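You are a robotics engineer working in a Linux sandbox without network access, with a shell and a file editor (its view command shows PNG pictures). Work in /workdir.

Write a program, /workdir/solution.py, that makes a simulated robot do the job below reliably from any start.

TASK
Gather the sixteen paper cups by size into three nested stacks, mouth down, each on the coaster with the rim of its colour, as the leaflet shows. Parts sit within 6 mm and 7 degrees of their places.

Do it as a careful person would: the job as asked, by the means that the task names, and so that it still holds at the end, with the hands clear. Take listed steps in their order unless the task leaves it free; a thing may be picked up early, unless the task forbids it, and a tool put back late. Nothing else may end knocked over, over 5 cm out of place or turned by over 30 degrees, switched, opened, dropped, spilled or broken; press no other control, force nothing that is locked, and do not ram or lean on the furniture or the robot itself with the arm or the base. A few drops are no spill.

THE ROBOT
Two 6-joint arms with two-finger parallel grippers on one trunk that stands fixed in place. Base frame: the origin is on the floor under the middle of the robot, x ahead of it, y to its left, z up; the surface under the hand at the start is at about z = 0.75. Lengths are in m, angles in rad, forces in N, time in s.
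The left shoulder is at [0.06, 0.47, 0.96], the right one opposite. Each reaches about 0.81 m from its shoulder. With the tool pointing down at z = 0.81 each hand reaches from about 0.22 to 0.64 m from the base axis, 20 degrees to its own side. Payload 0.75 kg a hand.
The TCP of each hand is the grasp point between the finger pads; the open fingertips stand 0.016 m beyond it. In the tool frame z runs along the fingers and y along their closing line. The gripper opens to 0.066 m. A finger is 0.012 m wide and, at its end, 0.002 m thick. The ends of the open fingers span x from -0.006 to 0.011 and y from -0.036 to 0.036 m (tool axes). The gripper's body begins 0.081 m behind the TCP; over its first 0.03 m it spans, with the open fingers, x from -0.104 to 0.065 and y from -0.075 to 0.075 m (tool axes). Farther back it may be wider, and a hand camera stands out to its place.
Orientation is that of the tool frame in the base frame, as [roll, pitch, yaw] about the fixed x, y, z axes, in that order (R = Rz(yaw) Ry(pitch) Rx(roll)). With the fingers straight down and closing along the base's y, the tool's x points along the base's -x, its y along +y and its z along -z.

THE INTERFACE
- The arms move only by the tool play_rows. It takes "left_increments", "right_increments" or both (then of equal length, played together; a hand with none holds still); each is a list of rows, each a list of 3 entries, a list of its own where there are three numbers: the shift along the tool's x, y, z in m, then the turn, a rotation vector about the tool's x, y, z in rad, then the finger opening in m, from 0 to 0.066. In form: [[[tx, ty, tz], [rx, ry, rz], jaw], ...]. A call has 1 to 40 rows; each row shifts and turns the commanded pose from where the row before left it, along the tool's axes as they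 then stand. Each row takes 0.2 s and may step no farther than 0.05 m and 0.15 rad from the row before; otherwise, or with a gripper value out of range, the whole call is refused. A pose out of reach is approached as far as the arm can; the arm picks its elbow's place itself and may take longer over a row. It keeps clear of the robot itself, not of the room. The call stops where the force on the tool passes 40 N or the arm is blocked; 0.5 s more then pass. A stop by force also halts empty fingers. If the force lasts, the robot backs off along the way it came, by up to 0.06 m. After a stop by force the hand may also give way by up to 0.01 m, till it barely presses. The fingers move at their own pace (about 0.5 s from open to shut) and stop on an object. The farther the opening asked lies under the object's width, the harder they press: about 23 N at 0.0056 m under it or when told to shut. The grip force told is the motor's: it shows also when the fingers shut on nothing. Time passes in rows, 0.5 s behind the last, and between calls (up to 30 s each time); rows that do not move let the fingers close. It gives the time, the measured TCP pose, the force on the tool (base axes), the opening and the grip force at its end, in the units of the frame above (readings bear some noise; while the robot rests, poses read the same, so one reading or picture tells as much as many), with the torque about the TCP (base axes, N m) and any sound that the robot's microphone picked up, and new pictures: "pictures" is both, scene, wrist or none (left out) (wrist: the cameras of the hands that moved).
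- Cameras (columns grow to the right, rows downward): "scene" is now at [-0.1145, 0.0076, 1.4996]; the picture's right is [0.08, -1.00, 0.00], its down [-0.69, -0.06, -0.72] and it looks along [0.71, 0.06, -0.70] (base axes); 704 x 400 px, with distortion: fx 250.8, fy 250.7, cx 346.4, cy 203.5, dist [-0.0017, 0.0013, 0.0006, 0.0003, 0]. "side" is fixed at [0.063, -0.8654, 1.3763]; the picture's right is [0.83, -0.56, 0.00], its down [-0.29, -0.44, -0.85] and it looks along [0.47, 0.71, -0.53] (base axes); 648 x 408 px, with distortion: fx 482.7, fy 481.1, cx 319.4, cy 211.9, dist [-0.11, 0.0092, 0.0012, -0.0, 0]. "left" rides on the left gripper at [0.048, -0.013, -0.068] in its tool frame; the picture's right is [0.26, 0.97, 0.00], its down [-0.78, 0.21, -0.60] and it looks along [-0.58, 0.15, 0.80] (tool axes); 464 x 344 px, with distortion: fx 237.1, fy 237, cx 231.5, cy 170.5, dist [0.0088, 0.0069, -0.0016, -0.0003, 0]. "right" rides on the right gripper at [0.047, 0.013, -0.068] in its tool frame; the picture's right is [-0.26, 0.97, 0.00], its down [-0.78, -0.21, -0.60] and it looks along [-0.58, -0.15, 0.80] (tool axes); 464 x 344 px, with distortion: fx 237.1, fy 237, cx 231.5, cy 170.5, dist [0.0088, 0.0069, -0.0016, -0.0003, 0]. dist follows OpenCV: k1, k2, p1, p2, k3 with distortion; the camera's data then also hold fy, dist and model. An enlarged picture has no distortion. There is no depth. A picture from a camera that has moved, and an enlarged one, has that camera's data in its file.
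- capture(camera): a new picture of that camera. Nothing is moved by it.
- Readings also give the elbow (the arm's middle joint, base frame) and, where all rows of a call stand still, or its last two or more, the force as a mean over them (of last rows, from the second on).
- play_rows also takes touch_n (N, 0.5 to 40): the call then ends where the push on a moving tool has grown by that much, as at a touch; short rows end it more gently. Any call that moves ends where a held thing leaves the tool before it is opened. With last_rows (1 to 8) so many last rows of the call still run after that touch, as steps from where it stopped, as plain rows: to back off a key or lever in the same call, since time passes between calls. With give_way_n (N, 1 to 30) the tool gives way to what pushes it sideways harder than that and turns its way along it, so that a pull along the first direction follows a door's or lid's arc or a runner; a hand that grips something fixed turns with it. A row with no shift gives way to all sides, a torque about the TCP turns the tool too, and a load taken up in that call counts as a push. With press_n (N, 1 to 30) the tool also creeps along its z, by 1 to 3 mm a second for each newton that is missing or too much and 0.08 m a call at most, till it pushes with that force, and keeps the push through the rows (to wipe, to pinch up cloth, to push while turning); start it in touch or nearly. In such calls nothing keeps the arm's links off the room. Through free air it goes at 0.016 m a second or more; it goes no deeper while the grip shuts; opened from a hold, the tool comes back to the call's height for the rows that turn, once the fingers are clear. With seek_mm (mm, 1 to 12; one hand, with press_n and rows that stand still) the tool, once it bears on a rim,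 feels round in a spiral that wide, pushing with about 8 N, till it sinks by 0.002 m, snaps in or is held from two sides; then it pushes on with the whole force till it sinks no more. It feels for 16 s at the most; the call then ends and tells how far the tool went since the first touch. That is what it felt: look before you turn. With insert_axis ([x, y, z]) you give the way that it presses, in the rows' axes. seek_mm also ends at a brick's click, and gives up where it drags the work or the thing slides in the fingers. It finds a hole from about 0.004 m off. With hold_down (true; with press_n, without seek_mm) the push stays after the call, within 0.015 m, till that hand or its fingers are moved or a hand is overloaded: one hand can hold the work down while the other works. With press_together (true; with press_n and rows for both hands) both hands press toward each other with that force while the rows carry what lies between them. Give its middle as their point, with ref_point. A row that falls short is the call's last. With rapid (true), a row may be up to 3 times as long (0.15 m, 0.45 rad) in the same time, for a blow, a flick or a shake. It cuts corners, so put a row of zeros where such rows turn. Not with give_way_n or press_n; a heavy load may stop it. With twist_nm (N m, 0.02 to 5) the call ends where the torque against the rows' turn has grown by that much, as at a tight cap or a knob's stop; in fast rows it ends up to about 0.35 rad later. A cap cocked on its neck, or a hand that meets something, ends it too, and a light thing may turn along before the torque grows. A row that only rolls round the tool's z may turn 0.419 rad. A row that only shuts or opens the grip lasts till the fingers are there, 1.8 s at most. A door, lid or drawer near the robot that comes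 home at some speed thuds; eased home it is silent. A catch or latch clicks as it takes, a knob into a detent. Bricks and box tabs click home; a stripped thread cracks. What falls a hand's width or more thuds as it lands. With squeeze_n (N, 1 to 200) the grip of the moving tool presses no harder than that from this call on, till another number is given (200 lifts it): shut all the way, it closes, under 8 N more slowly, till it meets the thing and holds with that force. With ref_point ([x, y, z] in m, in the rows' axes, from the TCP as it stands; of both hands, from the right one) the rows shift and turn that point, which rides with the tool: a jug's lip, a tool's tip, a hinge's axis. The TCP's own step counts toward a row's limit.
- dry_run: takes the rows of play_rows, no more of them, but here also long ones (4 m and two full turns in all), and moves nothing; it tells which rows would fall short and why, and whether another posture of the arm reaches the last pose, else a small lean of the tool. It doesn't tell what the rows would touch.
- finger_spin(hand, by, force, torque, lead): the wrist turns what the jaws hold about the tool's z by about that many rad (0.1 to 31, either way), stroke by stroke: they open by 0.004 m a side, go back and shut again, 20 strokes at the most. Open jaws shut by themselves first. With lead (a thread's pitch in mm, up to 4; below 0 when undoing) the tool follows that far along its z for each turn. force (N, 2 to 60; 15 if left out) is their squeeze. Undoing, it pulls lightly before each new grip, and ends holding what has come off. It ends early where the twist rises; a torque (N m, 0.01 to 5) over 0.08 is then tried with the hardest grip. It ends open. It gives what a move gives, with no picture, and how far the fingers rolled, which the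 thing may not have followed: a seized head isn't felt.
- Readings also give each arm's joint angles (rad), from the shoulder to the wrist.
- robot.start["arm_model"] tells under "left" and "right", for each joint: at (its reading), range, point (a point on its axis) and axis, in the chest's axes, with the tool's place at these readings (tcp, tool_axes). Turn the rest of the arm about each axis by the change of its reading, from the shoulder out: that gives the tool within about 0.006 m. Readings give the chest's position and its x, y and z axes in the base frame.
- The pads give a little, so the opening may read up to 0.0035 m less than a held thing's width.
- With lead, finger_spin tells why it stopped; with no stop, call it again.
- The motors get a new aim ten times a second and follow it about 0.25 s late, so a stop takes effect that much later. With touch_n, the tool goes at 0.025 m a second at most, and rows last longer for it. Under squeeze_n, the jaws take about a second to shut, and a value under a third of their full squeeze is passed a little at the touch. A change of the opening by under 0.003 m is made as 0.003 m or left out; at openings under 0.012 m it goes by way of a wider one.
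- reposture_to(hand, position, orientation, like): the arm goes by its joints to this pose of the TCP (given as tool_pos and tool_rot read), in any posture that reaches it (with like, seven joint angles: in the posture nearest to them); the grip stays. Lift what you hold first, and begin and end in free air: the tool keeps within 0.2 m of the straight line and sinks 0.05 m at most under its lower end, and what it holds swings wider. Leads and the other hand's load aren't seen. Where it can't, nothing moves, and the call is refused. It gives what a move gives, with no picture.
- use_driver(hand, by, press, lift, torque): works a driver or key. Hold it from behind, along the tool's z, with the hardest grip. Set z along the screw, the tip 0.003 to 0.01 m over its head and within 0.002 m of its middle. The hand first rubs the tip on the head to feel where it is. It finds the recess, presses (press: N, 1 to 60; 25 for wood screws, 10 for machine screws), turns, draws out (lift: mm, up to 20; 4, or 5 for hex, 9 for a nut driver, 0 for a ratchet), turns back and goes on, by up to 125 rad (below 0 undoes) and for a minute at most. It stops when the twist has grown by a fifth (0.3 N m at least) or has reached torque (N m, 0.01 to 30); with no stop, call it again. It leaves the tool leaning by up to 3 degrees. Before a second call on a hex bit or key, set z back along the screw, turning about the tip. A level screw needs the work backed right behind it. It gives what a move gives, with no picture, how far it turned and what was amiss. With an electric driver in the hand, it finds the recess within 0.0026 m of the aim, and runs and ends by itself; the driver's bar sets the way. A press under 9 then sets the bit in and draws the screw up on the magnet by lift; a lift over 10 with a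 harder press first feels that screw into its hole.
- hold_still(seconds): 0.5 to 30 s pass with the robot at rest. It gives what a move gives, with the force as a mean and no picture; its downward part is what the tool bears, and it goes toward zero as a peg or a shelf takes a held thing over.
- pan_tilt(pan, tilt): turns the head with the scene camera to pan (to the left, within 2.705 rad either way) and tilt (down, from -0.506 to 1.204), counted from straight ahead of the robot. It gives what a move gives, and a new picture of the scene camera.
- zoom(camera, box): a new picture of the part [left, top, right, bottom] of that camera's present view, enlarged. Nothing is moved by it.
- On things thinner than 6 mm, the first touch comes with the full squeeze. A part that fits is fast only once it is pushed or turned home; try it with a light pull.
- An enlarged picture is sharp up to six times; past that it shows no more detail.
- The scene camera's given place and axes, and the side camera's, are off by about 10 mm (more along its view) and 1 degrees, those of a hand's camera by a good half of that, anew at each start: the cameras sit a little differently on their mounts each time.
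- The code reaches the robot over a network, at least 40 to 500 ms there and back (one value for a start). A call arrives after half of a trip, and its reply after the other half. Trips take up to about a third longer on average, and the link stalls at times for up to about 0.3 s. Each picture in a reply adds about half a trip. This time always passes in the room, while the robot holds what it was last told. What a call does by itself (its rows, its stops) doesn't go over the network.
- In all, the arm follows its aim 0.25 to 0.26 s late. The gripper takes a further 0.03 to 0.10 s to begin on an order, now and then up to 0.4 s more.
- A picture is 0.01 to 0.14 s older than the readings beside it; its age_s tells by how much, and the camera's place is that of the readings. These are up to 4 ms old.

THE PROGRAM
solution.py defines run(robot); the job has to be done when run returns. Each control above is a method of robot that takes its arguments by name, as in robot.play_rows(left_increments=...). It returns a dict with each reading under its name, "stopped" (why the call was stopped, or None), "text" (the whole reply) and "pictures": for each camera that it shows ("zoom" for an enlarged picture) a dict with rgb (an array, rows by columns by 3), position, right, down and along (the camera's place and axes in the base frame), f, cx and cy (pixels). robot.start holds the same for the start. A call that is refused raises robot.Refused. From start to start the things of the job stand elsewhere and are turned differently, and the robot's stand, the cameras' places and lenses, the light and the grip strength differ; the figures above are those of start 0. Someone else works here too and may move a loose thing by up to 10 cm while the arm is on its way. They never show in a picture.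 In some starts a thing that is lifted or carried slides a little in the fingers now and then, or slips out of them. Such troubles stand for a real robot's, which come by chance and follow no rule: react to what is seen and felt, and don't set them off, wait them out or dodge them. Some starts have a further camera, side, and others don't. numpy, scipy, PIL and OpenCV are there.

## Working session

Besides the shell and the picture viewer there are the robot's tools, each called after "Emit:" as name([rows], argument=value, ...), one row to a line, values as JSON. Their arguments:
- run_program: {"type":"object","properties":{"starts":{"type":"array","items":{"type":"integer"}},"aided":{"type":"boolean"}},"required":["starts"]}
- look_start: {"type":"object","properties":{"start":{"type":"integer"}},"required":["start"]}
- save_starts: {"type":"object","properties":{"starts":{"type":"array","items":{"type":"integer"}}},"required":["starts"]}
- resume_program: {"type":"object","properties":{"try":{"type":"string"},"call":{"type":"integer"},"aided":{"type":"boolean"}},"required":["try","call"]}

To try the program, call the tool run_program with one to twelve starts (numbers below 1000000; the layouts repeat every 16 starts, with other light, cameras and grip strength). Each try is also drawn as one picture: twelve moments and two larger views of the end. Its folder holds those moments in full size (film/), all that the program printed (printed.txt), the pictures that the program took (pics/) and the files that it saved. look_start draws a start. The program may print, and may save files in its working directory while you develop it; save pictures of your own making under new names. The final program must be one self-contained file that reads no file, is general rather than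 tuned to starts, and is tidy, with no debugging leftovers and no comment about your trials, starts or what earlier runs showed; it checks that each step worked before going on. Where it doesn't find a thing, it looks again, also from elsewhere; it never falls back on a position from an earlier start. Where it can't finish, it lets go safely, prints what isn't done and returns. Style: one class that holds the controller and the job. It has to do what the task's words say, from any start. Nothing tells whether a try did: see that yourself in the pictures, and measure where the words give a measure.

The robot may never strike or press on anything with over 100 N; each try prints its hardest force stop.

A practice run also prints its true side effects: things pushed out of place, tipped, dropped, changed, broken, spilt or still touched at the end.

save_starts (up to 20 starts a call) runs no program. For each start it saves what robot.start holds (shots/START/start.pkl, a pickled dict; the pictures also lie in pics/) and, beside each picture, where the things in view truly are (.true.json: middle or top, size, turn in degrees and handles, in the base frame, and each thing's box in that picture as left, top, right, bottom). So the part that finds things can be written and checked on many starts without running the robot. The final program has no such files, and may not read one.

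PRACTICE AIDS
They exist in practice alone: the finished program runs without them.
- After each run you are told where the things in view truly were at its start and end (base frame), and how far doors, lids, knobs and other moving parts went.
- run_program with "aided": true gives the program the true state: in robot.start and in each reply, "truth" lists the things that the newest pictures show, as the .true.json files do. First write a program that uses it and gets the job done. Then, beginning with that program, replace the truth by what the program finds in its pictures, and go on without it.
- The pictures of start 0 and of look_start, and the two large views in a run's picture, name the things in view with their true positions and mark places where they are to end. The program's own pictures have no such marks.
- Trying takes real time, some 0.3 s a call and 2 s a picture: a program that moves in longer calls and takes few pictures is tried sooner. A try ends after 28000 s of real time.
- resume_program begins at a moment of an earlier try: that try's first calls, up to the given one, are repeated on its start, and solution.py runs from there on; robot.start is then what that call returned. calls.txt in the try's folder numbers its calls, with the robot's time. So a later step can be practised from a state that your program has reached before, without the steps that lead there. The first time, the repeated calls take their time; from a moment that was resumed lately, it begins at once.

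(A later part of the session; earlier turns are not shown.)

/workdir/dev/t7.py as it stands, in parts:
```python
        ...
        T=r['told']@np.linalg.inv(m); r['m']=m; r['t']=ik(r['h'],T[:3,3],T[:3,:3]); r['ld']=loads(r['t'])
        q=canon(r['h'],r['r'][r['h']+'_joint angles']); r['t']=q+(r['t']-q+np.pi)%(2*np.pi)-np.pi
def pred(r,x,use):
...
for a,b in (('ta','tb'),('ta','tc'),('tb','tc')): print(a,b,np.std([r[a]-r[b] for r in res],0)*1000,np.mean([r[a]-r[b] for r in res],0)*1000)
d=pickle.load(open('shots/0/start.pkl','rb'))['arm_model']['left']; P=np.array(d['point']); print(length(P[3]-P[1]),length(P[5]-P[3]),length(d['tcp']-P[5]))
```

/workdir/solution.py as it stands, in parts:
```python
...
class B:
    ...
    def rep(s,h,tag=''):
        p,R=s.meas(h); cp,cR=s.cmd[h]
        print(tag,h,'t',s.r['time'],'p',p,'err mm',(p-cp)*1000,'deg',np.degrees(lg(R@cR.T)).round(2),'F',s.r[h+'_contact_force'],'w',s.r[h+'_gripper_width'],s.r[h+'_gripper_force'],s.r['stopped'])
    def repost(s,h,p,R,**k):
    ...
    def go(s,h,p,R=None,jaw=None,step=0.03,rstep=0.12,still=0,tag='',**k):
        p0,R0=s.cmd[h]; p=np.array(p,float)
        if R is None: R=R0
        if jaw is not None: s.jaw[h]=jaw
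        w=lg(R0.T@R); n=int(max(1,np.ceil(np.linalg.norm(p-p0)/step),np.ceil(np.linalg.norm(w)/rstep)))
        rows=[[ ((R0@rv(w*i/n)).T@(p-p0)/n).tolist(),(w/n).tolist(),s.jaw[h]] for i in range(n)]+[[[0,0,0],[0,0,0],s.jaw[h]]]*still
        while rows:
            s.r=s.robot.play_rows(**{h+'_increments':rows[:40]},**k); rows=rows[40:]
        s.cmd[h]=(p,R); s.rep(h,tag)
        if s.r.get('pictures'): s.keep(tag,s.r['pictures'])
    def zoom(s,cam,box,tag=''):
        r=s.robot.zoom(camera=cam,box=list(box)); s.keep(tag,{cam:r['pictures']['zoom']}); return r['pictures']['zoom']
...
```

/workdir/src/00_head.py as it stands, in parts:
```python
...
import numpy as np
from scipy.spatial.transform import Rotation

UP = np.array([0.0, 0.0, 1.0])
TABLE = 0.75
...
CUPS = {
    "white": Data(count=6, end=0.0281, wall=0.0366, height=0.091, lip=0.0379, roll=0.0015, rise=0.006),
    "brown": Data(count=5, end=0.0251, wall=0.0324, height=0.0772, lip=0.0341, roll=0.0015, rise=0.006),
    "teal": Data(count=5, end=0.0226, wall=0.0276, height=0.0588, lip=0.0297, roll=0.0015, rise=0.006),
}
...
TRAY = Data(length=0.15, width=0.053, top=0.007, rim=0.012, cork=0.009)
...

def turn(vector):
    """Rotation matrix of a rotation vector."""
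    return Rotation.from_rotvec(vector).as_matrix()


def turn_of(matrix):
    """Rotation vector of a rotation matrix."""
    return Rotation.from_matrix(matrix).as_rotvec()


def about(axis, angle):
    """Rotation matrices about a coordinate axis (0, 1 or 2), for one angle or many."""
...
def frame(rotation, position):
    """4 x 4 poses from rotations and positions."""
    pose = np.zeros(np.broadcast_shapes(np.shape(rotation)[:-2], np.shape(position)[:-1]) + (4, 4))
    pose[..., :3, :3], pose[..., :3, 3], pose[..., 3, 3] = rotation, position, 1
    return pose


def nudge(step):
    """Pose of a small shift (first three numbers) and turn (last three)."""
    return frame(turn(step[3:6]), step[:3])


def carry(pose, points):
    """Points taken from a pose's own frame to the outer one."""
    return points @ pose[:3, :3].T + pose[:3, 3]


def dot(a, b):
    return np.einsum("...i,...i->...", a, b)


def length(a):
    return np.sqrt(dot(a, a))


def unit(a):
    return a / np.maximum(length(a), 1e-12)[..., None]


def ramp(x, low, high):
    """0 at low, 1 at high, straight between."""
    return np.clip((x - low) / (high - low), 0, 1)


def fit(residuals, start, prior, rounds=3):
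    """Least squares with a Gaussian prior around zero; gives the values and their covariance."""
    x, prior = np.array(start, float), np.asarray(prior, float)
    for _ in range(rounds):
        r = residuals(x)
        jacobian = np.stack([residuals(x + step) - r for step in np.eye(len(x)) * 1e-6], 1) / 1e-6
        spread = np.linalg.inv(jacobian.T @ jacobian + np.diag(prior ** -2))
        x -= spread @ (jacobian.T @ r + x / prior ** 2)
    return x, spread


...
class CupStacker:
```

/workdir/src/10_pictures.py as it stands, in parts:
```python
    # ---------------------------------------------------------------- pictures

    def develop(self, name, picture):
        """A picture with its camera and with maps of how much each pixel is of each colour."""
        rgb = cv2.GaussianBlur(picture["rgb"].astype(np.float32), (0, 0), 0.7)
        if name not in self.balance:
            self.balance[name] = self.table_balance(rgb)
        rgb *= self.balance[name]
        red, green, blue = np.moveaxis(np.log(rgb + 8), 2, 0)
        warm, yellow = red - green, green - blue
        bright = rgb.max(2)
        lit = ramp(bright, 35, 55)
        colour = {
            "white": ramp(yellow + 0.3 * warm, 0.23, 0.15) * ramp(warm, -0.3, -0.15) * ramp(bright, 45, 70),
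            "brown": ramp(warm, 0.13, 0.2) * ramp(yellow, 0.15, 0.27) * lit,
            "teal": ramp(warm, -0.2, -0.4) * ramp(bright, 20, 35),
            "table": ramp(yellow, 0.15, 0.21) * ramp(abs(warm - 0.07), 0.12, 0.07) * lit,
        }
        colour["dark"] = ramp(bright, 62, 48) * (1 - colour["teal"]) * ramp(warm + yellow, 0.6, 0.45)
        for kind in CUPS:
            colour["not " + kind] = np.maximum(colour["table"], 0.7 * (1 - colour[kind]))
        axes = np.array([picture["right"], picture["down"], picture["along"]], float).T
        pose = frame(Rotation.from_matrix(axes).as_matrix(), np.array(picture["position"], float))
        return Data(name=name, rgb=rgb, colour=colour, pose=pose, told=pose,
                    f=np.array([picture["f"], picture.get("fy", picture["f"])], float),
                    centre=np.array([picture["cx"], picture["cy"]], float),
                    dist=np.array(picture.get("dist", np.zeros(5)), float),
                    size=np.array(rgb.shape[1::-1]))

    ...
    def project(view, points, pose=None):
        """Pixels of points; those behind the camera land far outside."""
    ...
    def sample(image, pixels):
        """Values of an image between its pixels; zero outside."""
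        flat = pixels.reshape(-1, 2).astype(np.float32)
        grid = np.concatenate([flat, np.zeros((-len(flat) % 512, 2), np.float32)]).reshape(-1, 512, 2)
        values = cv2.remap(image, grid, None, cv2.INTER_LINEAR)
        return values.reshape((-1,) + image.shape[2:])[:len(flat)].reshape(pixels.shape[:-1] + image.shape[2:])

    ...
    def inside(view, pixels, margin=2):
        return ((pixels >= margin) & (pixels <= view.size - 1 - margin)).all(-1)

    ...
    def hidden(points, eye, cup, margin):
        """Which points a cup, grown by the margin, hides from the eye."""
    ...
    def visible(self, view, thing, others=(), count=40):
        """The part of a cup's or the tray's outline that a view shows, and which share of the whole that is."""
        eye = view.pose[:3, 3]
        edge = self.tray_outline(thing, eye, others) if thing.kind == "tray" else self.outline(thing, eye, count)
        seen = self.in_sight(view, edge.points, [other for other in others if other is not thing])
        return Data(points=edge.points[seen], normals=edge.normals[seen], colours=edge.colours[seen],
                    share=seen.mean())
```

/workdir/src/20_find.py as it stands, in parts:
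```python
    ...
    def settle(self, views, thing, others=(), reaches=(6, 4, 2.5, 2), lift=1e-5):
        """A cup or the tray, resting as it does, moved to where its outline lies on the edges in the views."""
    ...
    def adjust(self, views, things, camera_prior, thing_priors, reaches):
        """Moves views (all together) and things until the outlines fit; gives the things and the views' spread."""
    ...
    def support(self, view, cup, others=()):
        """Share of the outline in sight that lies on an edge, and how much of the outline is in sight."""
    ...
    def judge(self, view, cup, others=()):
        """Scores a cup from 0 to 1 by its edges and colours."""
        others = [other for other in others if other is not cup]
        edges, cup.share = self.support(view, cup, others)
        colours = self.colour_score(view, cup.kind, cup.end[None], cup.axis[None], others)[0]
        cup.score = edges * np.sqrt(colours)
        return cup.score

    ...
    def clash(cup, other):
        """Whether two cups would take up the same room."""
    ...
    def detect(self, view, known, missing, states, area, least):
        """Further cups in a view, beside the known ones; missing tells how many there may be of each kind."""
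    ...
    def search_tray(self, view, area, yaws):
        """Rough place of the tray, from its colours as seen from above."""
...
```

View /workdir/pics/m.png

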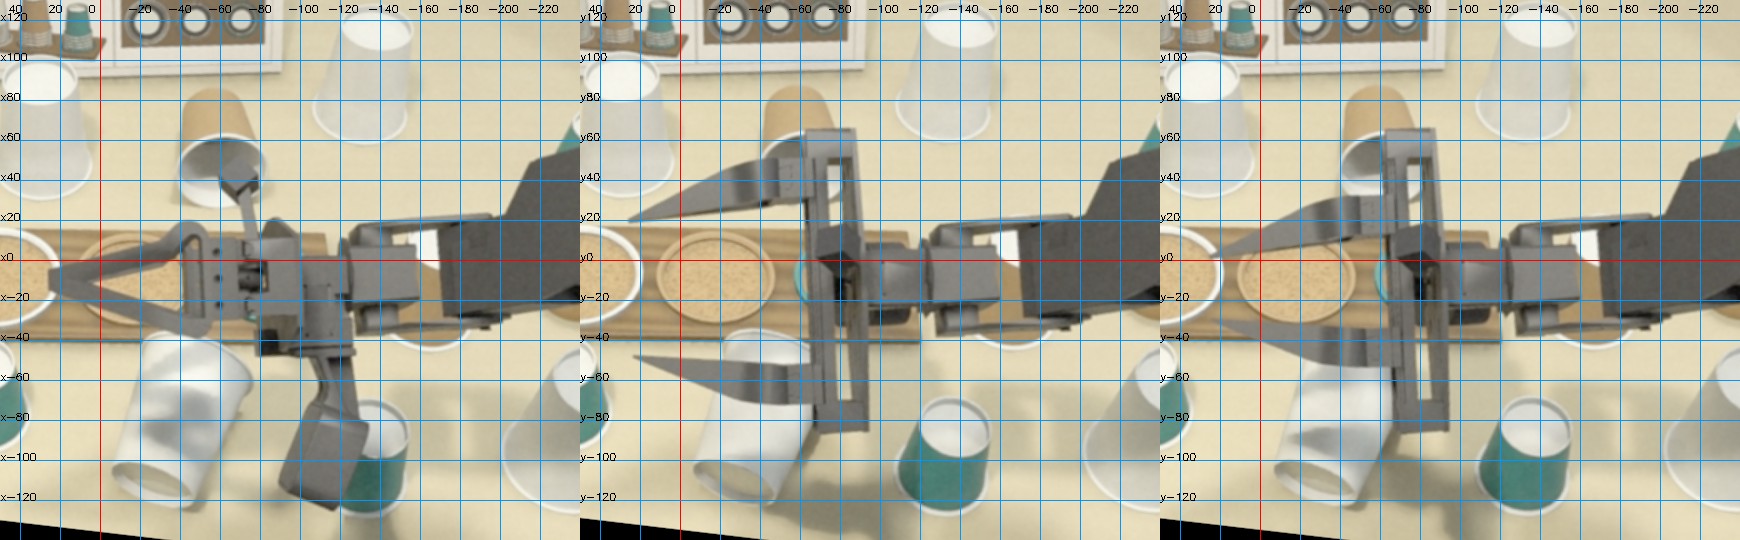

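```bash
cd /workdir; python3 - <<'E'
s=open('src/00_head.py').read()
s=s.replace('''from scipy.spatial.transform import Rotation
''','''from scipy import ndimage
from scipy.spatial.transform import Rotation
''')
s=s.replace('''

def turn(vector):''','''
# The hand as balls (x, y, z, radius) in the tool frame; a finger's y counts from its inner face.
OPEN = 0.066
FINGER = np.array([[0, 0.002, 0.013, 0.003], [0, 0.004, 0.004, 0.005]]
                  + [[side * x, y, z, r] for side in (-1, 1) for x, y, z, r in (
                      (0.005, 0.007, -0.008, 0.006), (0.01, 0.011, -0.022, 0.008), (0.015, 0.015, -0.037, 0.01),
                      (0.017, 0.017, -0.052, 0.012), (0.01, 0.017, -0.068, 0.012))])
PALM = np.array([[x, y, -0.091, 0.019] for x in (-0.02, 0.01) for y in (-0.062, -0.03, 0, 0.03, 0.062)]
                + [[0.052, y, -0.077, 0.017] for y in (-0.011, 0.011)]
                + [[-0.087, 0, -0.118, 0.034], [-0.05, 0, -0.125, 0.022], [-0.01, 0, -0.125, 0.033],
                   [0, 0, -0.16, 0.033], [0, 0, -0.2, 0.04]])

# What is not known of an arm, as spreads: where it stands (shift, turn), how its camera sits
# (shift, turn), and for each joint its offset, its give under load and its play.
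ARM_DOUBT = np.array([0.02, 0.02, 0.01, 0.005, 0.005, 0.02] + [0.005] * 3 + [0.008] * 3
                     + [0.015] * 3 + [0.035] * 3 + [1e-5, 0.01, 0.01, 0.004, 0.004, 1e-5] + [0.0007] * 6)
ARM_USUAL = np.r_[np.zeros(21), 0.004, 0.004, 0, np.full(6, -0.001)]


class Trouble(Exception):
    """A step did not go as planned."""


def turn(vector):''',1)
s=s.replace('''def carry(pose, points):
    """Points taken from a pose's own frame to the outer one."""
    return points @ pose[:3, :3].T + pose[:3, 3]
''','''def carry(pose, points):
    """Points taken from a pose's own frame to the outer one."""
    return points @ np.swapaxes(pose[..., :3, :3], -1, -2) + (pose[..., None, :3, 3] if pose.ndim > 2 else pose[:3, 3])


def moved(pose, shift):
    """Poses shifted in the outer frame."""
    pose = pose.copy()
    pose[..., :3, 3] += shift
    return pose


def gap(pose, other):
    """The shift and the turn, in the outer frame, from one pose to another."""
    return np.concatenate([other[..., :3, 3] - pose[..., :3, 3],
                           turn_of(other[..., :3, :3] @ np.swapaxes(pose[..., :3, :3], -1, -2))], -1)
''')
s=s.replace('''    x, prior = np.array(start, float), np.asarray(prior, float)''','''    x, prior = np.array(start, float), np.asarray(prior, float)''')
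s=s.replace('end=0.0281, wall=0.0366, height=0.091, lip=0.0379','end=0.0281, wall=0.0367, height=0.0912, lip=0.038')
open('src/00_head.py','w').write(s)
s=open('src/10_pictures.py').read()
s=s.replace('"table": ramp(yellow, 0.15, 0.21) *','"table": ramp(yellow, 0.15, 0.21) * ramp(yellow, 0.6, 0.5) *')
open('src/10_pictures.py','w').write(s)
E
cat > src/30_arm.py <<'E'

    # ---------------------------------------------------------------- the arms' geometry

    def new_arm(self, hand):
        """An arm's measures from the robot's model. Its joints are counted as those of the right arm."""
        start = self.robot.start
        model = start["arm_model"][hand]
        points, at = np.array(model["point"]), np.array(model["at"])
        sign = np.sign(model["axis"][0][2])
        flip, used = np.array([sign, 1, 1, sign, 1, sign]), [0, 1, 3, 4, 5, 6]
        limits = np.sort(np.array(model["range"])[used] * flip[:, None], 1)
        upper = points[3] - points[1]
        outward = about(2, sign * at[0])[:, 0]
        arm = Data(name=hand, sign=sign, flip=flip, used=used, low=limits[:, 0], high=limits[:, 1],
                   shoulder=points[1] + start["chest position"], upper=length(upper),
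                   bend=np.arctan2(dot(upper, outward), upper[2]) - at[1], fore=length(points[5] - points[3]),
                   hand=length(model["tcp"] - points[5]), errors=ARM_USUAL.copy(), doubt=np.diag(ARM_DOUBT ** 2),
                   shots=[], tips=[], way=np.zeros(6), jaw=OPEN, held=None, command=None, local=np.eye(4))
        arm.joints = np.array(start[hand + "_joint angles"])[used] * flip
        arm.mount = np.linalg.inv(self.forward(arm, arm.joints)) @ self.develop(hand, start["pictures"][hand]).told
        arm.rest = self.inverse(arm, self.pointing(arm.shoulder + [0.14, -0.05 * sign, 0.16], -0.2 * sign, 0.3))[0]
        return arm

    @staticmethod
    def pointing(position, heading, tilt, roll=0.0):
        """Tool pose with the fingers tilted from straight down towards a heading."""
        return frame(about(2, heading) @ about(1, np.pi - tilt) @ about(2, roll), position)

    @staticmethod
    def links(arm, q):
        """Elbow, wrist and tool pose at the joint angles q."""
        base = about(2, q[..., 0])
        elbow = arm.shoulder + arm.upper * (base @ about(1, q[..., 1] + arm.bend))[..., 2]
        fore = base @ about(1, q[..., 1] + q[..., 2])
        wrist = elbow + arm.fore * fore[..., 2]
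        tool = fore @ about(2, q[..., 3]) @ about(1, q[..., 4]) @ about(2, q[..., 5])
        return elbow, wrist, frame(tool, wrist + arm.hand * tool[..., 2])

    def forward(self, arm, q):
        return self.links(arm, q)[2]

    @staticmethod
    def inverse(arm, pose):
        """Joint angles for tool poses, and whether the wrist gets there."""
        wrist = pose[..., :3, 3] - arm.hand * pose[..., :3, 2] - arm.shoulder
        far = np.minimum(length(wrist), arm.upper + arm.fore - 1e-4)
        heading = np.arctan2(wrist[..., 1], wrist[..., 0])
        slope = np.arctan2(length(wrist[..., :2]), wrist[..., 2])
        first = np.arccos(np.clip((arm.upper ** 2 + far ** 2 - arm.fore ** 2) / (2 * arm.upper * far), -1, 1))
        second = np.arccos(np.clip((arm.fore ** 2 + far ** 2 - arm.upper ** 2) / (2 * arm.fore * far), -1, 1))
        rest = np.swapaxes(about(2, heading) @ about(1, slope + second), -1, -2) @ pose[..., :3, :3]
        q = np.stack([heading, slope - first - arm.bend, first + second + arm.bend,
                      np.arctan2(rest[..., 1, 2], rest[..., 0, 2]), np.arccos(np.clip(rest[..., 2, 2], -1, 1)),
                      np.arctan2(rest[..., 2, 1], -rest[..., 2, 0])], -1)
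        return q, length(wrist) <= far

    @staticmethod
    def loads(arm, q):
        """Gravity's pull on each joint, in parts of the most it can be."""
        fore = about(1, q[..., 1] + q[..., 2])
        rolled = fore @ about(2, q[..., 3])
        pull = np.cross((rolled @ about(1, q[..., 4]))[..., 2], -UP)
        elbow = 0.8 * fore[..., 0, 2] + 0.2 * pull[..., 1]
        none = 0 * elbow
        return np.stack([none, 0.5 * np.sin(q[..., 1] + arm.bend) + 0.5 * elbow, elbow,
                         dot(pull, fore[..., 2]), dot(pull, rolled[..., 1]), none], -1)

    def slack(self, arm, q, way, errors):
        """How far each joint truly is from its reading."""
        return errors[12:18] + errors[18:24] * self.loads(arm, q) + errors[24:30] * way

    @staticmethod
    def stand(arm, errors):
        """Where the arm's own frame lies in the frame of the table."""
        return frame(np.eye(3), arm.shoulder) @ nudge(errors[:6]) @ frame(np.eye(3), -arm.shoulder)

    def true_pose(self, arm, q=None):
        """Where the tool truly is at joint readings (left out: the present ones)."""
        q, way = (arm.joints, arm.way) if q is None else (q, 0)
        return arm.local @ self.stand(arm, arm.errors) @ self.forward(arm, q + self.slack(arm, q, way, arm.errors))

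    def joints_for(self, arm, pose):
        """Joint readings that truly put the tool at poses, and how far (rad) each is from any limit."""
        q, reached = self.inverse(arm, np.linalg.inv(arm.local @ self.stand(arm, arm.errors)) @ pose)
        q = q - self.slack(arm, q, 0, arm.errors)
        low = np.maximum(arm.low, [-9, -9, arm.bend + 0.14, -9, 0.15, -9])
        return q, np.where(reached, np.minimum(q - low, arm.high - 0.03 - q).min(-1), -1)

    @staticmethod
    def camera_on_hand(arm, errors):
        return nudge(errors[6:12]) @ arm.mount

    def learn(self, arm):
        """Fits the arm's errors to all the places that its camera was seen to be in."""
        q, way, seen, sharp = (np.array([getattr(shot, key) for shot in arm.shots])
                               for key in ("joints", "way", "pose", "sharp"))

        def residuals(change):
            errors = ARM_USUAL + change
            tools = self.stand(arm, errors) @ self.forward(arm, q + self.slack(arm, q, way, errors))
            off = np.einsum("nij,nj->ni", sharp, gap(seen, tools @ self.camera_on_hand(arm, errors)))
            return (off / (1 + dot(off, off) / 25)[:, None] ** 0.25).ravel()

        change, arm.doubt = fit(residuals, arm.errors - ARM_USUAL, ARM_DOUBT)
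        arm.errors = ARM_USUAL + change

    # ---------------------------------------------------------------- moving the arms

    def take(self, reply):
        """Keeps a reply's readings."""
        self.reply = reply
        for arm in self.arms:
            joints = np.array(reply[arm.name + "_joint angles"])[arm.used] * arm.flip
            arm.way = np.clip(arm.way + (joints - arm.joints) * (abs(joints - arm.joints) > 0.0015) / 0.002, -1, 1)
            arm.joints = joints
        return reply

    def lead(self, arm, q, way):
        """By how much each joint's aim must differ from its reading to move it the given way against friction."""
        load = self.loads(arm, q)
        middle = np.array([0, -0.006, 0, 0, -0.001, 0]) + np.array([0, -0.0225, -0.0045, -0.009, 0, 0]) * load
        width = np.array([0.0028, 0, 0.003, 0.003, 0.004, 0.003]) + np.array([0, 0.0225, 0.006, 0, 0, 0]) * abs(load)
        return middle + way * width

    def anchor(self, arm):
        """Makes the commanded pose a known one again, in free air."""
        aim = arm.joints + self.lead(arm, arm.joints, 0)
        pose = self.forward(arm, aim)
        self.take(self.robot.reposture_to(hand=arm.name, position=pose[:3, 3].tolist(),
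                                          orientation=Rotation.from_matrix(pose[:3, :3]).as_euler("xyz").tolist()))
        arm.command = aim

    def send(self, arm, aims, **options):
        """Plays one row for each of the joint aims, or more where a step is too long for one."""
        q = [arm.command]
        for aim in aims:
            step = gap(self.forward(arm, q[-1]), self.forward(arm, aim))
            parts = int(max(length(step[:3]) / 0.045, length(step[3:]) / 0.135, abs(aim - q[-1]).max() / 0.2)) + 1
            q += list(np.linspace(q[-1], aim, parts + 1)[1:])
        poses = self.forward(arm, np.array(q))
        steps = np.linalg.inv(poses[:-1]) @ poses[1:]
        rows = [[step[:3, 3].tolist(), turn_of(step[:3, :3]).tolist(), float(arm.jaw)] for step in steps]
        for first in range(0, len(rows), 40):
            reply = self.take(self.robot.play_rows(**{arm.name + "_increments": rows[first:first + 40]}, **options))
            arm.command = q[min(first + 40, len(rows))]
            if reply["stopped"]:
                arm.command = None
                raise Trouble(f"the {arm.name} arm was stopped: {reply['stopped']}")

    def follow(self, arm, path, speed, **options):
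        """Goes through joint readings at a speed in m/s, setting out and arriving gently."""
        path = np.vstack([arm.joints, path])
        steps = gap(self.forward(arm, path[:-1]), self.forward(arm, path[1:]))
        spans = np.maximum.reduce([length(steps[:, :3]), 0.3 * length(steps[:, 3:]), 0.2 * abs(np.diff(path, axis=0)).max(1)])
        along = np.r_[0, np.cumsum(spans + 1e-9)]
        count = int(along[-1] / (0.2 * speed)) + 3
        pace = np.minimum(1, np.minimum(np.arange(count) + 1, count - np.arange(count)) / 3)
        marks = np.r_[0, np.cumsum(pace)] / pace.sum() * along[-1]
        q = np.stack([np.interp(marks, along, column) for column in path.T], 1)
        ahead = q[np.minimum(np.arange(count) + 3, count)] - q[np.clip(np.arange(count), 0, max(count - 3, 0))]
        way = np.clip(ahead / 0.003, -1, 1)
        aims = q[1:] + self.lead(arm, q[1:], way)
        self.send(arm, np.vstack([q[0] + self.lead(arm, q[0], way[0]), aims]), **options)

    def line(self, arm, start, goal):
        """Joint readings along the straight way between two tool poses."""
        step = gap(start, goal)
        shares = np.linspace(0, 1, int(length(step[:3]) / 0.01 + length(step[3:]) / 0.1) + 2)[1:, None]
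        q, room = self.joints_for(arm, frame(turn(shares * step[3:]) @ start[:3, :3], start[:3, 3] + shares * step[:3]))
        if room.min() < -0.06 or abs(np.diff(np.vstack([self.joints_for(arm, start)[0], q]), axis=0)).max() > 0.6:
            raise Trouble(f"the {arm.name} arm cannot go straight there")
        return q

    def slide(self, arm, goal, speed=0.05, **options):
        self.follow(arm, self.line(arm, self.true_pose(arm), goal), speed, **options)

    def trim(self, arm, goal, within=(0.001, 0.001, 0.0015), tries=4):
        """Works off what friction left of the way to a pose; gives the shift that is still missing."""
        for _ in range(tries):
            missing = gap(self.true_pose(arm), goal)
            if (abs(missing[:3]) < within).all() and length(missing[3:]) < 0.015:
                break
            error = self.joints_for(arm, goal)[0] - arm.errors[24:30] * arm.way - arm.joints
            way = np.sign(error) * (abs(error) > [0.0008, 0.0012, 0.0015, 0.003, 0.003, 0.006])
            offset, edge = arm.command - arm.joints, self.lead(arm, arm.joints, 0.8 * way)
            edge = np.where(way * (offset - edge) > 0, offset, edge)
            aim = np.where(way != 0, arm.joints + edge + error, arm.command)
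            self.send(arm, [(arm.command + aim) / 2, aim, aim])
        return gap(self.true_pose(arm), goal)[:3]

    def grip(self, arm, jaw, **options):
        """Sets the fingers with the arm at rest; gives their opening."""
        arm.jaw = jaw
        self.send(arm, [arm.command], **options)
        return self.reply[arm.name + "_gripper_width"]
E
cat > src/40_room.py <<'E'

    # ---------------------------------------------------------------- room to move

    def map_clutter(self, views):
        """Maps the table top, and the room that things other than the cups and the tray may take up on it."""
        cell, corner = 0.01, np.array([0.1, -0.85, TABLE + 0.005])
        grid = corner + cell * np.moveaxis(np.mgrid[0:85, 0:170, 0:32], 0, -1)
        ground = grid[:, :, 0].reshape(-1, 3) - 0.005 * UP
        bare, doubtful = np.zeros(len(ground), bool), np.zeros(len(ground), bool)
        solid = np.ones(grid.shape[:3], bool)
        things = self.all_cups()
        for view in views:
            pixels = self.project(view, ground)
            table = cv2.medianBlur(view.colour["table"].astype(np.float32), 5)
            seen = self.sample(table, pixels) > 0.5
            bare |= seen
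            if view.name == "scene":
                other = self.inside(view, pixels) & ~seen & (self.tray_distance(ground) > 0.012)
                for cup in things:
                    other &= ~self.hidden(ground, view.pose[:3, 3], cup, 0.006)
                doubtful |= other
            solid[solid] = self.sample(cv2.erode(table, np.ones((5, 5))), self.project(view, grid[solid])) < 0.5
        bare, doubtful = bare.reshape(grid.shape[:2]), doubtful.reshape(grid.shape[:2])
        patches, _ = ndimage.label(ndimage.binary_opening(bare))
        largest = np.argwhere(patches == np.bincount(patches[patches > 0]).argmax())
        top = cv2.fillConvexPoly(np.zeros(bare.shape, np.uint8), cv2.convexHull(largest[:, ::-1].astype(np.int32)), 1) > 0
        behind = np.maximum.accumulate(ndimage.binary_erosion(top, iterations=3), 0)
        taken = ndimage.binary_opening(doubtful & ~bare & behind, np.ones((2, 2)))
        solid = np.logical_and.accumulate(ndimage.binary_closing(solid, np.ones((1, 1, 3))) | solid, 2) & taken[..., None]
        solid[:13, :, :9] = True
        self.clutter = Data(cell=cell, corner=corner, solid=solid,
                            distance=cell * (ndimage.distance_transform_edt(~solid) - 0.5),
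                            free=cell * ndimage.distance_transform_edt(top & ~taken))

    def tray_distance(self, points):
        local = (points - np.r_[self.tray.place, TABLE]) @ about(2, self.tray.yaw)
        beyond = abs(local) - [TRAY.length, TRAY.width, TRAY.rim]
        return length(np.maximum(beyond, 0)) + np.minimum(beyond.max(-1), 0)

    @staticmethod
    def cup_distance(cup, points):
        size = CUPS[cup.kind]
        offset = points - cup.end
        along = offset @ cup.axis
        radial = np.sqrt(np.maximum(dot(offset, offset) - along ** 2, 0))
        side = radial - size.end - (size.wall - size.end) * np.clip(along / size.height, 0, 1)
        ends = np.maximum(-along, along - size.height)
        body = np.hypot(np.maximum(side, 0), np.maximum(ends, 0)) + np.minimum(np.maximum(side, ends), 0)
        return np.minimum(body, np.hypot(radial - size.lip, along - size.height + size.roll) - size.roll)

    def clearance(self, points, radii, cups, ground=True):
        """Least distance of sets of balls (the last but one axis runs through a set) from all that stands about."""
        cells = np.moveaxis((points - self.clutter.corner) / self.clutter.cell, -1, 0)
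        distance = ndimage.map_coordinates(self.clutter.distance, cells, order=1, mode="nearest")
        distance += self.clutter.cell * np.maximum(cells[2] - self.clutter.distance.shape[2], 0)
        if ground:
            distance = np.minimum(distance, np.minimum(points[..., 2] - TABLE, self.tray_distance(points)))
        low = points[..., 2] - radii < max([cup.end[2] for cup in cups], default=0) + 0.12
        near, least = points[low], distance[low]
        for cup in cups:
            least = np.minimum(least, self.cup_distance(cup, near))
        distance[low] = least
        return (distance - radii).min(-1)

    @staticmethod
    def hand_balls(jaw):
        finger = FINGER + [0, jaw / 2, 0, 0]
        return np.vstack([PALM, finger, finger * [1, -1, 1, 1]])

    @staticmethod
    def cup_balls(kind):
        """Balls that fill a cup, in its own frame: from the closed end, z towards the mouth."""
        size, angle = CUPS[kind], np.arange(10) * np.pi / 5
        return np.array([[(radius - ball) * np.cos(a), (radius - ball) * np.sin(a), z, ball] for a in angle
                         for radius, z, ball in ((size.end + 0.002, 0.009, 0.01),
                                                 ((size.end + size.wall) / 2 + 0.001, size.height / 2, 0.014),
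                                                 (size.lip + 0.003, size.height - 0.007, 0.008))])

    def arm_clearance(self, arm, q, cups, laden=True):
        """Least distance of the forearm, the hand and what it holds from everything else, at joint readings."""
        tool = self.true_pose(arm, q)
        balls = self.hand_balls(OPEN)
        if laden and arm.held is not None:
            load = self.cup_balls(arm.held.kind)
            balls = np.vstack([balls, np.c_[carry(arm.held.pose, load[:, :3]), load[:, 3]]])
        elbow, wrist, _ = self.links(arm, q)
        fore = wrist[:, None] + np.array([0.17, 0.35, 0.55, 0.8])[:, None] * (elbow - wrist)[:, None]
        return self.clearance(np.concatenate([carry(tool, balls[:, :3]), fore], 1), np.r_[balls[:, 3], [0.045] * 4], cups)

    def raised(self, arm, q, height):
        """Joint readings with the tool at least that high, drawn in as far as the arm's length demands."""
        pose = self.true_pose(arm, q)
        if pose[2, 3] >= height:
            return q
        pose[2, 3] = height
        inward = unit((arm.shoulder - pose[:3, 3] + arm.hand * pose[:3, 2]) * [1, 1, 0])
        options, room = self.joints_for(arm, moved(np.tile(pose, (16, 1, 1)), np.outer(np.arange(16) * 0.01, inward)))
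        good = (room > 0) & (abs(options - q).max(1) < 1.2)
        return options[good.argmax()] if good.any() else q - [0, (height - self.true_pose(arm, q)[2, 3]) / 0.55, 0, 0, 0, 0]

    def travel(self, arm, goal, speed=0.2):
        """Goes to joint readings by the lowest way that keeps clear of everything."""
        cups, best = self.all_cups(), (-np.inf, None)
        ends = self.arm_clearance(arm, np.array([arm.joints, goal]), cups)
        for height in TABLE + np.array([0, 0.1, 0.13, 0.16, 0.19, 0.22, 0.25, 0.28, 0.32, 0.37]):
            corners = [arm.joints, self.raised(arm, arm.joints, height), self.raised(arm, goal, height), goal]
            path = np.vstack([np.linspace(a, b, int(abs(b - a).max() / 0.025) + 2)[1:] for a, b in zip(corners, corners[1:])])
            places = self.true_pose(arm, path)[:, :3, 3]
            wanted = np.minimum.reduce([np.full(len(path), 0.03), ends[0] + 0.3 * length(places - places[0]) - 0.003,
                                        ends[1] + 0.3 * length(places - places[-1]) - 0.003])
            spare = (self.arm_clearance(arm, path, cups) - wanted).min()
            if spare > best[0]:
                best = (spare, path)
            if spare >= 0:
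                break
        if best[0] < -0.015:
            raise Trouble(f"no clear way for the {arm.name} arm")
        self.follow(arm, best[1], speed)
E
cat > src/50_survey.py <<'E'

    # ---------------------------------------------------------------- looking with the head

    def all_cups(self):
        """The cups that stand about: the loose ones and those in the stacks."""
        return self.loose + [cup for stack in self.stacks.values() for cup in stack]

    def missing(self):
        cups = self.all_cups() + [arm.held for arm in self.arms if arm.held is not None]
        return {kind: size.count - sum(cup.kind == kind for cup in cups) for kind, size in CUPS.items()}

    def head_zoom(self, points):
        """An enlarged picture of the scene camera that shows the points."""
        pixels = self.project(self.head, points)
        middle, span = (pixels.min(0) + pixels.max(0)) / 2, np.ptp(pixels, axis=0)
        span = self.head.size * np.clip((span / self.head.size).max(), 1 / 6, 1) - 1
        corner = np.clip(middle - span / 2, 0, self.head.size - 1 - span)
        reply = self.robot.zoom(camera="scene", box=np.r_[corner, corner + span].tolist())
        view = self.develop("scene", reply["pictures"]["zoom"])
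        view.pose = self.head.pose
        return view

    @staticmethod
    def extent(thing):
        """Corners of a box around a cup or the tray."""
        box = np.array([[x, y, z] for x in (-1, 1) for y in (-1, 1) for z in (0, 1)])
        if thing.kind == "tray":
            return carry(frame(about(2, thing.yaw), np.r_[thing.place, TABLE]), box * [TRAY.length + 0.01, TRAY.width + 0.01, 0.02])
        return np.r_[thing.place, TABLE] + box * [0.055, 0.055, thing.floor - TABLE + CUPS[thing.kind].height]

    def closeups(self, things):
        """Pictures at the best magnification that together show the things."""
        views, left = [], sorted(things, key=lambda thing: thing.place[1])
        while left:
            points, later = self.extent(left[0]), []
            for thing in left[1:]:
                both = np.vstack([points, self.extent(thing)])
                if (np.ptp(self.project(self.head, both), axis=0) < self.head.size / 5).all():
                    points = both
                else:
                    later.append(thing)
            views.append(self.head_zoom(points))
            left = later
        return views

    def overview(self, margin):
        """A picture of all that is known on the table, with a margin; gives it and the area that it covers."""
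        places = np.array([thing.place for thing in self.all_cups() + [self.tray]])
        area = np.c_[np.maximum(places.min(0) - margin, [0.2, -0.8]), np.minimum(places.max(0) + margin, [0.85, 0.8])]
        corners = np.vstack([self.extent(thing) for thing in self.all_cups() + [self.tray]]
                            + [[[x, y, TABLE] for x in area[0] for y in np.clip(area[1], *np.sort(places[:, 1])[[0, -1]] + [-margin, margin])]])
        return self.head_zoom(corners), area

    def best_view(self, views, thing):
        corners = self.extent(thing)
        return max(views, key=lambda view: self.inside(view, self.project(view, corners), -5).mean() + 1e-5 * view.f[0])

    def first_survey(self):
        """Finds the tray and the cups, and from the standing cups how the scene camera truly hangs over the table."""
        self.head = self.develop("scene", self.take(self.robot.pan_tilt(pan=-0.08, tilt=0.88))["pictures"]["scene"])
        area = np.array([[0.24, 0.78], [-0.62, 0.52]])
        wide = self.head_zoom(np.array([[x, y, TABLE] for x in area[0] for y in area[1]]))
        cups = self.detect(wide, [], self.missing(), ["down"], area, 0.4)
        if len(cups) < 3:
            raise Trouble("no standing cups in sight")
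        views = [wide] + self.closeups(cups)
        for reaches in ((8, 6, 4, 3), (3, 2, 2)):
            cups, _ = self.adjust(views, cups, [1e-5, 1e-5, 0.02, 0.02, 0.02, 1e-5], [0.03] * len(cups), reaches)
            cups = [cup for cup in cups if self.judge(self.best_view(views, cup), cup, cups) > 0.6]
        self.head.pose, self.loose = wide.pose, cups
        self.tray = self.settle([wide], self.search_tray(wide, area, np.arange(72) * np.pi / 36), cups, (8, 6, 4, 3))
        self.find_missing(wide, area)
        self.tray = self.settle(self.closeups([self.tray]), self.tray, self.all_cups())
        return wide

    def find_missing(self, wide, area):
        """Adds the cups that a view shows beside the known ones, each checked in a close picture."""
        for _ in range(2):
            if not any(self.missing().values()):
                return
            spare = {kind: count + (count > 0) for kind, count in self.missing().items()}
            new = self.detect(wide, self.all_cups(), spare, ["down", "up", "side"], area, 0.4)
            views, known = self.closeups(new), self.all_cups()
            new = [self.reconsider(self.best_view(views, cup), cup, known + new) for cup in new]
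            for cup in sorted(new, key=lambda cup: -cup.score):
                if cup.score > 0.55 and self.missing()[cup.kind] > 0 and not any(self.clash(cup, other) for other in self.all_cups()):
                    self.loose.append(cup)

    def reconsider(self, view, cup, others):
        """The best reading of a cup from a close picture: where it was thought to be, or lying some other way."""
        others = [other for other in others if other is not cup]
        best = self.settle([view], cup, others)
        if self.judge(view, best, others) < 0.8:
            area = cup.place[:, None] + [-0.05, 0.05]
            missing = {kind: int(kind == cup.kind) for kind in CUPS}
            for rival in self.detect(view, others, missing, ["down", "up", "side"], area, best.score):
                best = rival
        return best

    # ---------------------------------------------------------------- looking with a hand

    def hand_view(self, arm):
        """A new picture of a hand's camera, placed by the arm's model."""
        self.send(arm, [arm.command] * 2)
        view = self.develop(arm.name, self.robot.capture(camera=arm.name)["pictures"][arm.name])
        view.pose = view.told = self.true_pose(arm) @ self.camera_on_hand(arm, arm.errors)
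        return view

    def in_view(self, view, things):
        return [thing for thing in things if self.visible(view, thing, things, 16).share > 0.15]

    def locate(self, arm, view, doubt):
        """Finds a hand camera's true place from the known things in its picture, and learns the arm's errors by it."""
        things = self.loose + [stack[-1] for stack in self.stacks.values() if stack] + [self.tray]
        if doubt > 0.02:
            self.aim(view, things[:-1], doubt)
        prior = [doubt / 5] * 3 + [doubt / 2] * 3
        for reaches in ((10, 7, 5) if doubt > 0.02 else (5, 4), (3, 2, 2)):
            things = self.in_view(view, things)
            if len(things) < 2:
                return False
            things, spread = self.adjust([view], things, prior, [0.0005] * len(things), reaches)
            fits = np.array([self.support(view, thing, things) for thing in things])
            things = [thing for thing, (share, _) in zip(things, fits) if share > 0.55]
        good = fits[:, 0] > 0.55
        if good.sum() < 2 or fits[good, 1].sum() < max(1.2, 0.6 * fits[:, 1].sum()):
            view.pose = view.told
            return False
        sharp = np.linalg.cholesky(np.linalg.inv(spread + np.diag([0.0004] * 3 + [0.0015] * 3) ** 2)).T
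        arm.shots.append(Data(joints=arm.joints, way=arm.way, pose=view.pose, sharp=sharp))
        self.learn(arm)
        return True

    def calibrate(self, arm):
        """Looks at the cups from postures that differ in every joint; gives the views that could be placed."""
        views, middle = [], np.mean([cup.place for cup in self.loose], 0)
        for x, across, height, swing, tilt, roll in (
                (0.36, 0.16, 0.26, 0.0, 0.1, 0.0), (0.42, 0.08, 0.23, 0.4, 0.5, -0.5), (0.5, 0.2, 0.22, -0.6, 0.5, 0.5),
                (0.34, 0.3, 0.22, 0.3, 0.25, 0.9), (0.5, 0.05, 0.24, 0.0, 0.65, 1.4), (0.48, 0.12, 0.22, 0.5, 0.8, 2.6),
                (0.45, 0.32, 0.25, 0.9, 0.7, 2.0), (0.4, 0.12, 0.22, -1.0, 0.6, -1.2), (0.5, 0.1, 0.23, -0.4, 0.75, -2.6),
                (0.3, 0.1, 0.21, -0.3, 0.3, -0.6)):
            place = np.array([x, 0.5 * middle[1] - arm.sign * across, TABLE + height])
            heading = np.arctan2(*(place - arm.shoulder)[1::-1])
            q, room = self.joints_for(arm, self.pointing(place, heading + arm.sign * swing, tilt, arm.sign * roll))
            if room < 0.05 or self.arm_clearance(arm, q[None], self.all_cups())[0] < 0.04:
                continue
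            self.travel(arm, q)
            view = self.hand_view(arm)
            if self.locate(arm, view, 0.2 if len(arm.shots) < 2 else 0.08):
                views.append(view)
        self.travel(arm, arm.rest)
        return views
E
cat > src/05_init.py <<'E'
    """Finds the cups, learns how the arms truly move, and nests the cups one by one."""

    def __init__(self, robot):
        self.robot, self.reply = robot, robot.start
        self.balance = {}
        self.head = self.tray = self.clutter = None
        self.loose, self.stacks = [], {kind: [] for kind in CUPS}
        self.arms = [self.new_arm(hand) for hand in ("left", "right")]

    def prepare(self):
        for arm in self.arms:
            self.anchor(arm)
            self.follow(arm, [self.raised(arm, arm.joints, TABLE + 0.33), arm.rest], 0.2)
        wide = self.first_survey()
        self.map_clutter([wide])
        views = [view for arm in self.arms for view in self.calibrate(arm)]
        self.map_clutter([wide] + views)

E
cat > dev/rec.py <<'E'


import pickle, time, traceback
np.set_printoptions(precision=4, suppress=True, linewidth=200)
def dump(S,name='state.pkl'):
    def plain(o):
        if isinstance(o,Data): return Data(**{k:plain(v) for k,v in vars(o).items() if k not in ('colour','covered')})
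        if isinstance(o,list): return [plain(x) for x in o]
        if isinstance(o,dict): return {k:plain(v) for k,v in o.items()}
        return o
    pickle.dump(plain({k:v for k,v in vars(S).items() if k not in ('robot','reply') and not callable(v)}),open(name,'wb'))
E
cat > dev/x1.py <<'E'
def run(robot):
    S=CupStacker(robot); t=time.time()
    S.prepare()
    print(len(S.loose),' '.join(f'{c.kind[0]}{c.state[0]}{c.score:.2f}' for c in S.loose),round(time.time()-t))
    for a in S.arms: print(len(a.shots),(a.errors[6:18]*1000).round(),(np.sqrt(np.diag(a.doubt))[6:9]*1000).round(1))
    dump(S)
E
cat src/*.py dev/rec.py dev/x1.py > solution.py
```

```text
(no output)
```

Emit:
run_program(starts=[0,1,6,11])

```text
start 0: the program ran to its end; ended at 118 s after 76 calls; force stops 0; side effects: none; picture: runs/007_start0/film.png
truly, at the start (base frame, m): 
truly, at the end (base frame, m): 
16 bd0.93 td0.80 bd0.94 wd0.89 td0.78 bd0.93 wd0.83 td0.87 td0.88 wd0.78 wd0.67 wd0.72 bu0.92 ts0.87 bs0.76 ws0.74 50
10 [  2.  -0.  -5.   5.  -3.   2.   1.  -1.  -7.   3. -35.  36.] [0.3 0.3 1. ]
10 [  7. -10. -10.   4.  -8.  -0.  -0.   8. -10.  10.  11.  -5.] [0.3 0.3 1. ]

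start 1: the program ran to its end; ended at 129 s after 76 calls; force stops 0; side effects: none; picture: runs/007_start1/film.png
truly, at the start (base frame, m): 
truly, at the end (base frame, m): 
16 wd0.85 bd0.94 wd0.90 bd0.94 wd0.86 bd0.93 td0.95 td0.91 td0.90 td0.91 wd0.71 wd0.74 bu0.91 ts0.86 bs0.85 ws0.80 52
10 [ 0.  2.  5. -4. -6.  3. -0.  3. -3. 16. 38. 52.] [0.3 0.3 1. ]
10 [ 2. -0. -8.  3. -7.  1. -5.  5. -3. 66. 17. 20.] [0.3 0.3 1. ]

start 6: the program ran to its end; ended at 98 s after 56 calls; force stops 0; side effects: none; picture: runs/007_start6/film.png
truly, at the start (base frame, m): 
truly, at the end (base frame, m): 
15 wd0.86 bd0.95 bd0.95 bd0.92 td0.92 td0.87 td0.89 wd0.75 wd0.73 wd0.77 wd0.68 td0.70 ts0.90 bu0.89 bs0.87 41
10 [  1.   6.   3.  -1. -13.  -0.  14.   1.  -9. -29.  16.  -8.] [0.4 0.3 1.1]
3 [ -2.  -6.   3.   1.  -3.  -5.  10.  -0.  -1.  26.   6. -95.] [1.1 1.2 2.7]

start 11: the program ran to its end; ended at 139 s after 70 calls; force stops 0; side effects: none; picture: runs/007_start11/film.png
truly, at the start (base frame, m): 
truly, at the end (base frame, m): 
16 bd0.94 bd0.94 bd0.94 td0.92 wd0.81 wd0.78 wd0.80 td0.94 wd0.79 td0.90 td0.87 wd0.70 bu0.90 bs0.88 ts0.86 ws0.86 51
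10 [ -5.   6.   7. -11.   8.   1.  -2.   6.  -7.  34.  16.  19.] [0.3 0.3 1. ]
8 [ -9.  -4.   6.  -8.   2.  -1.   1.  11.  -4.  11. -19. -10.] [0.3 0.3 1.1]
```

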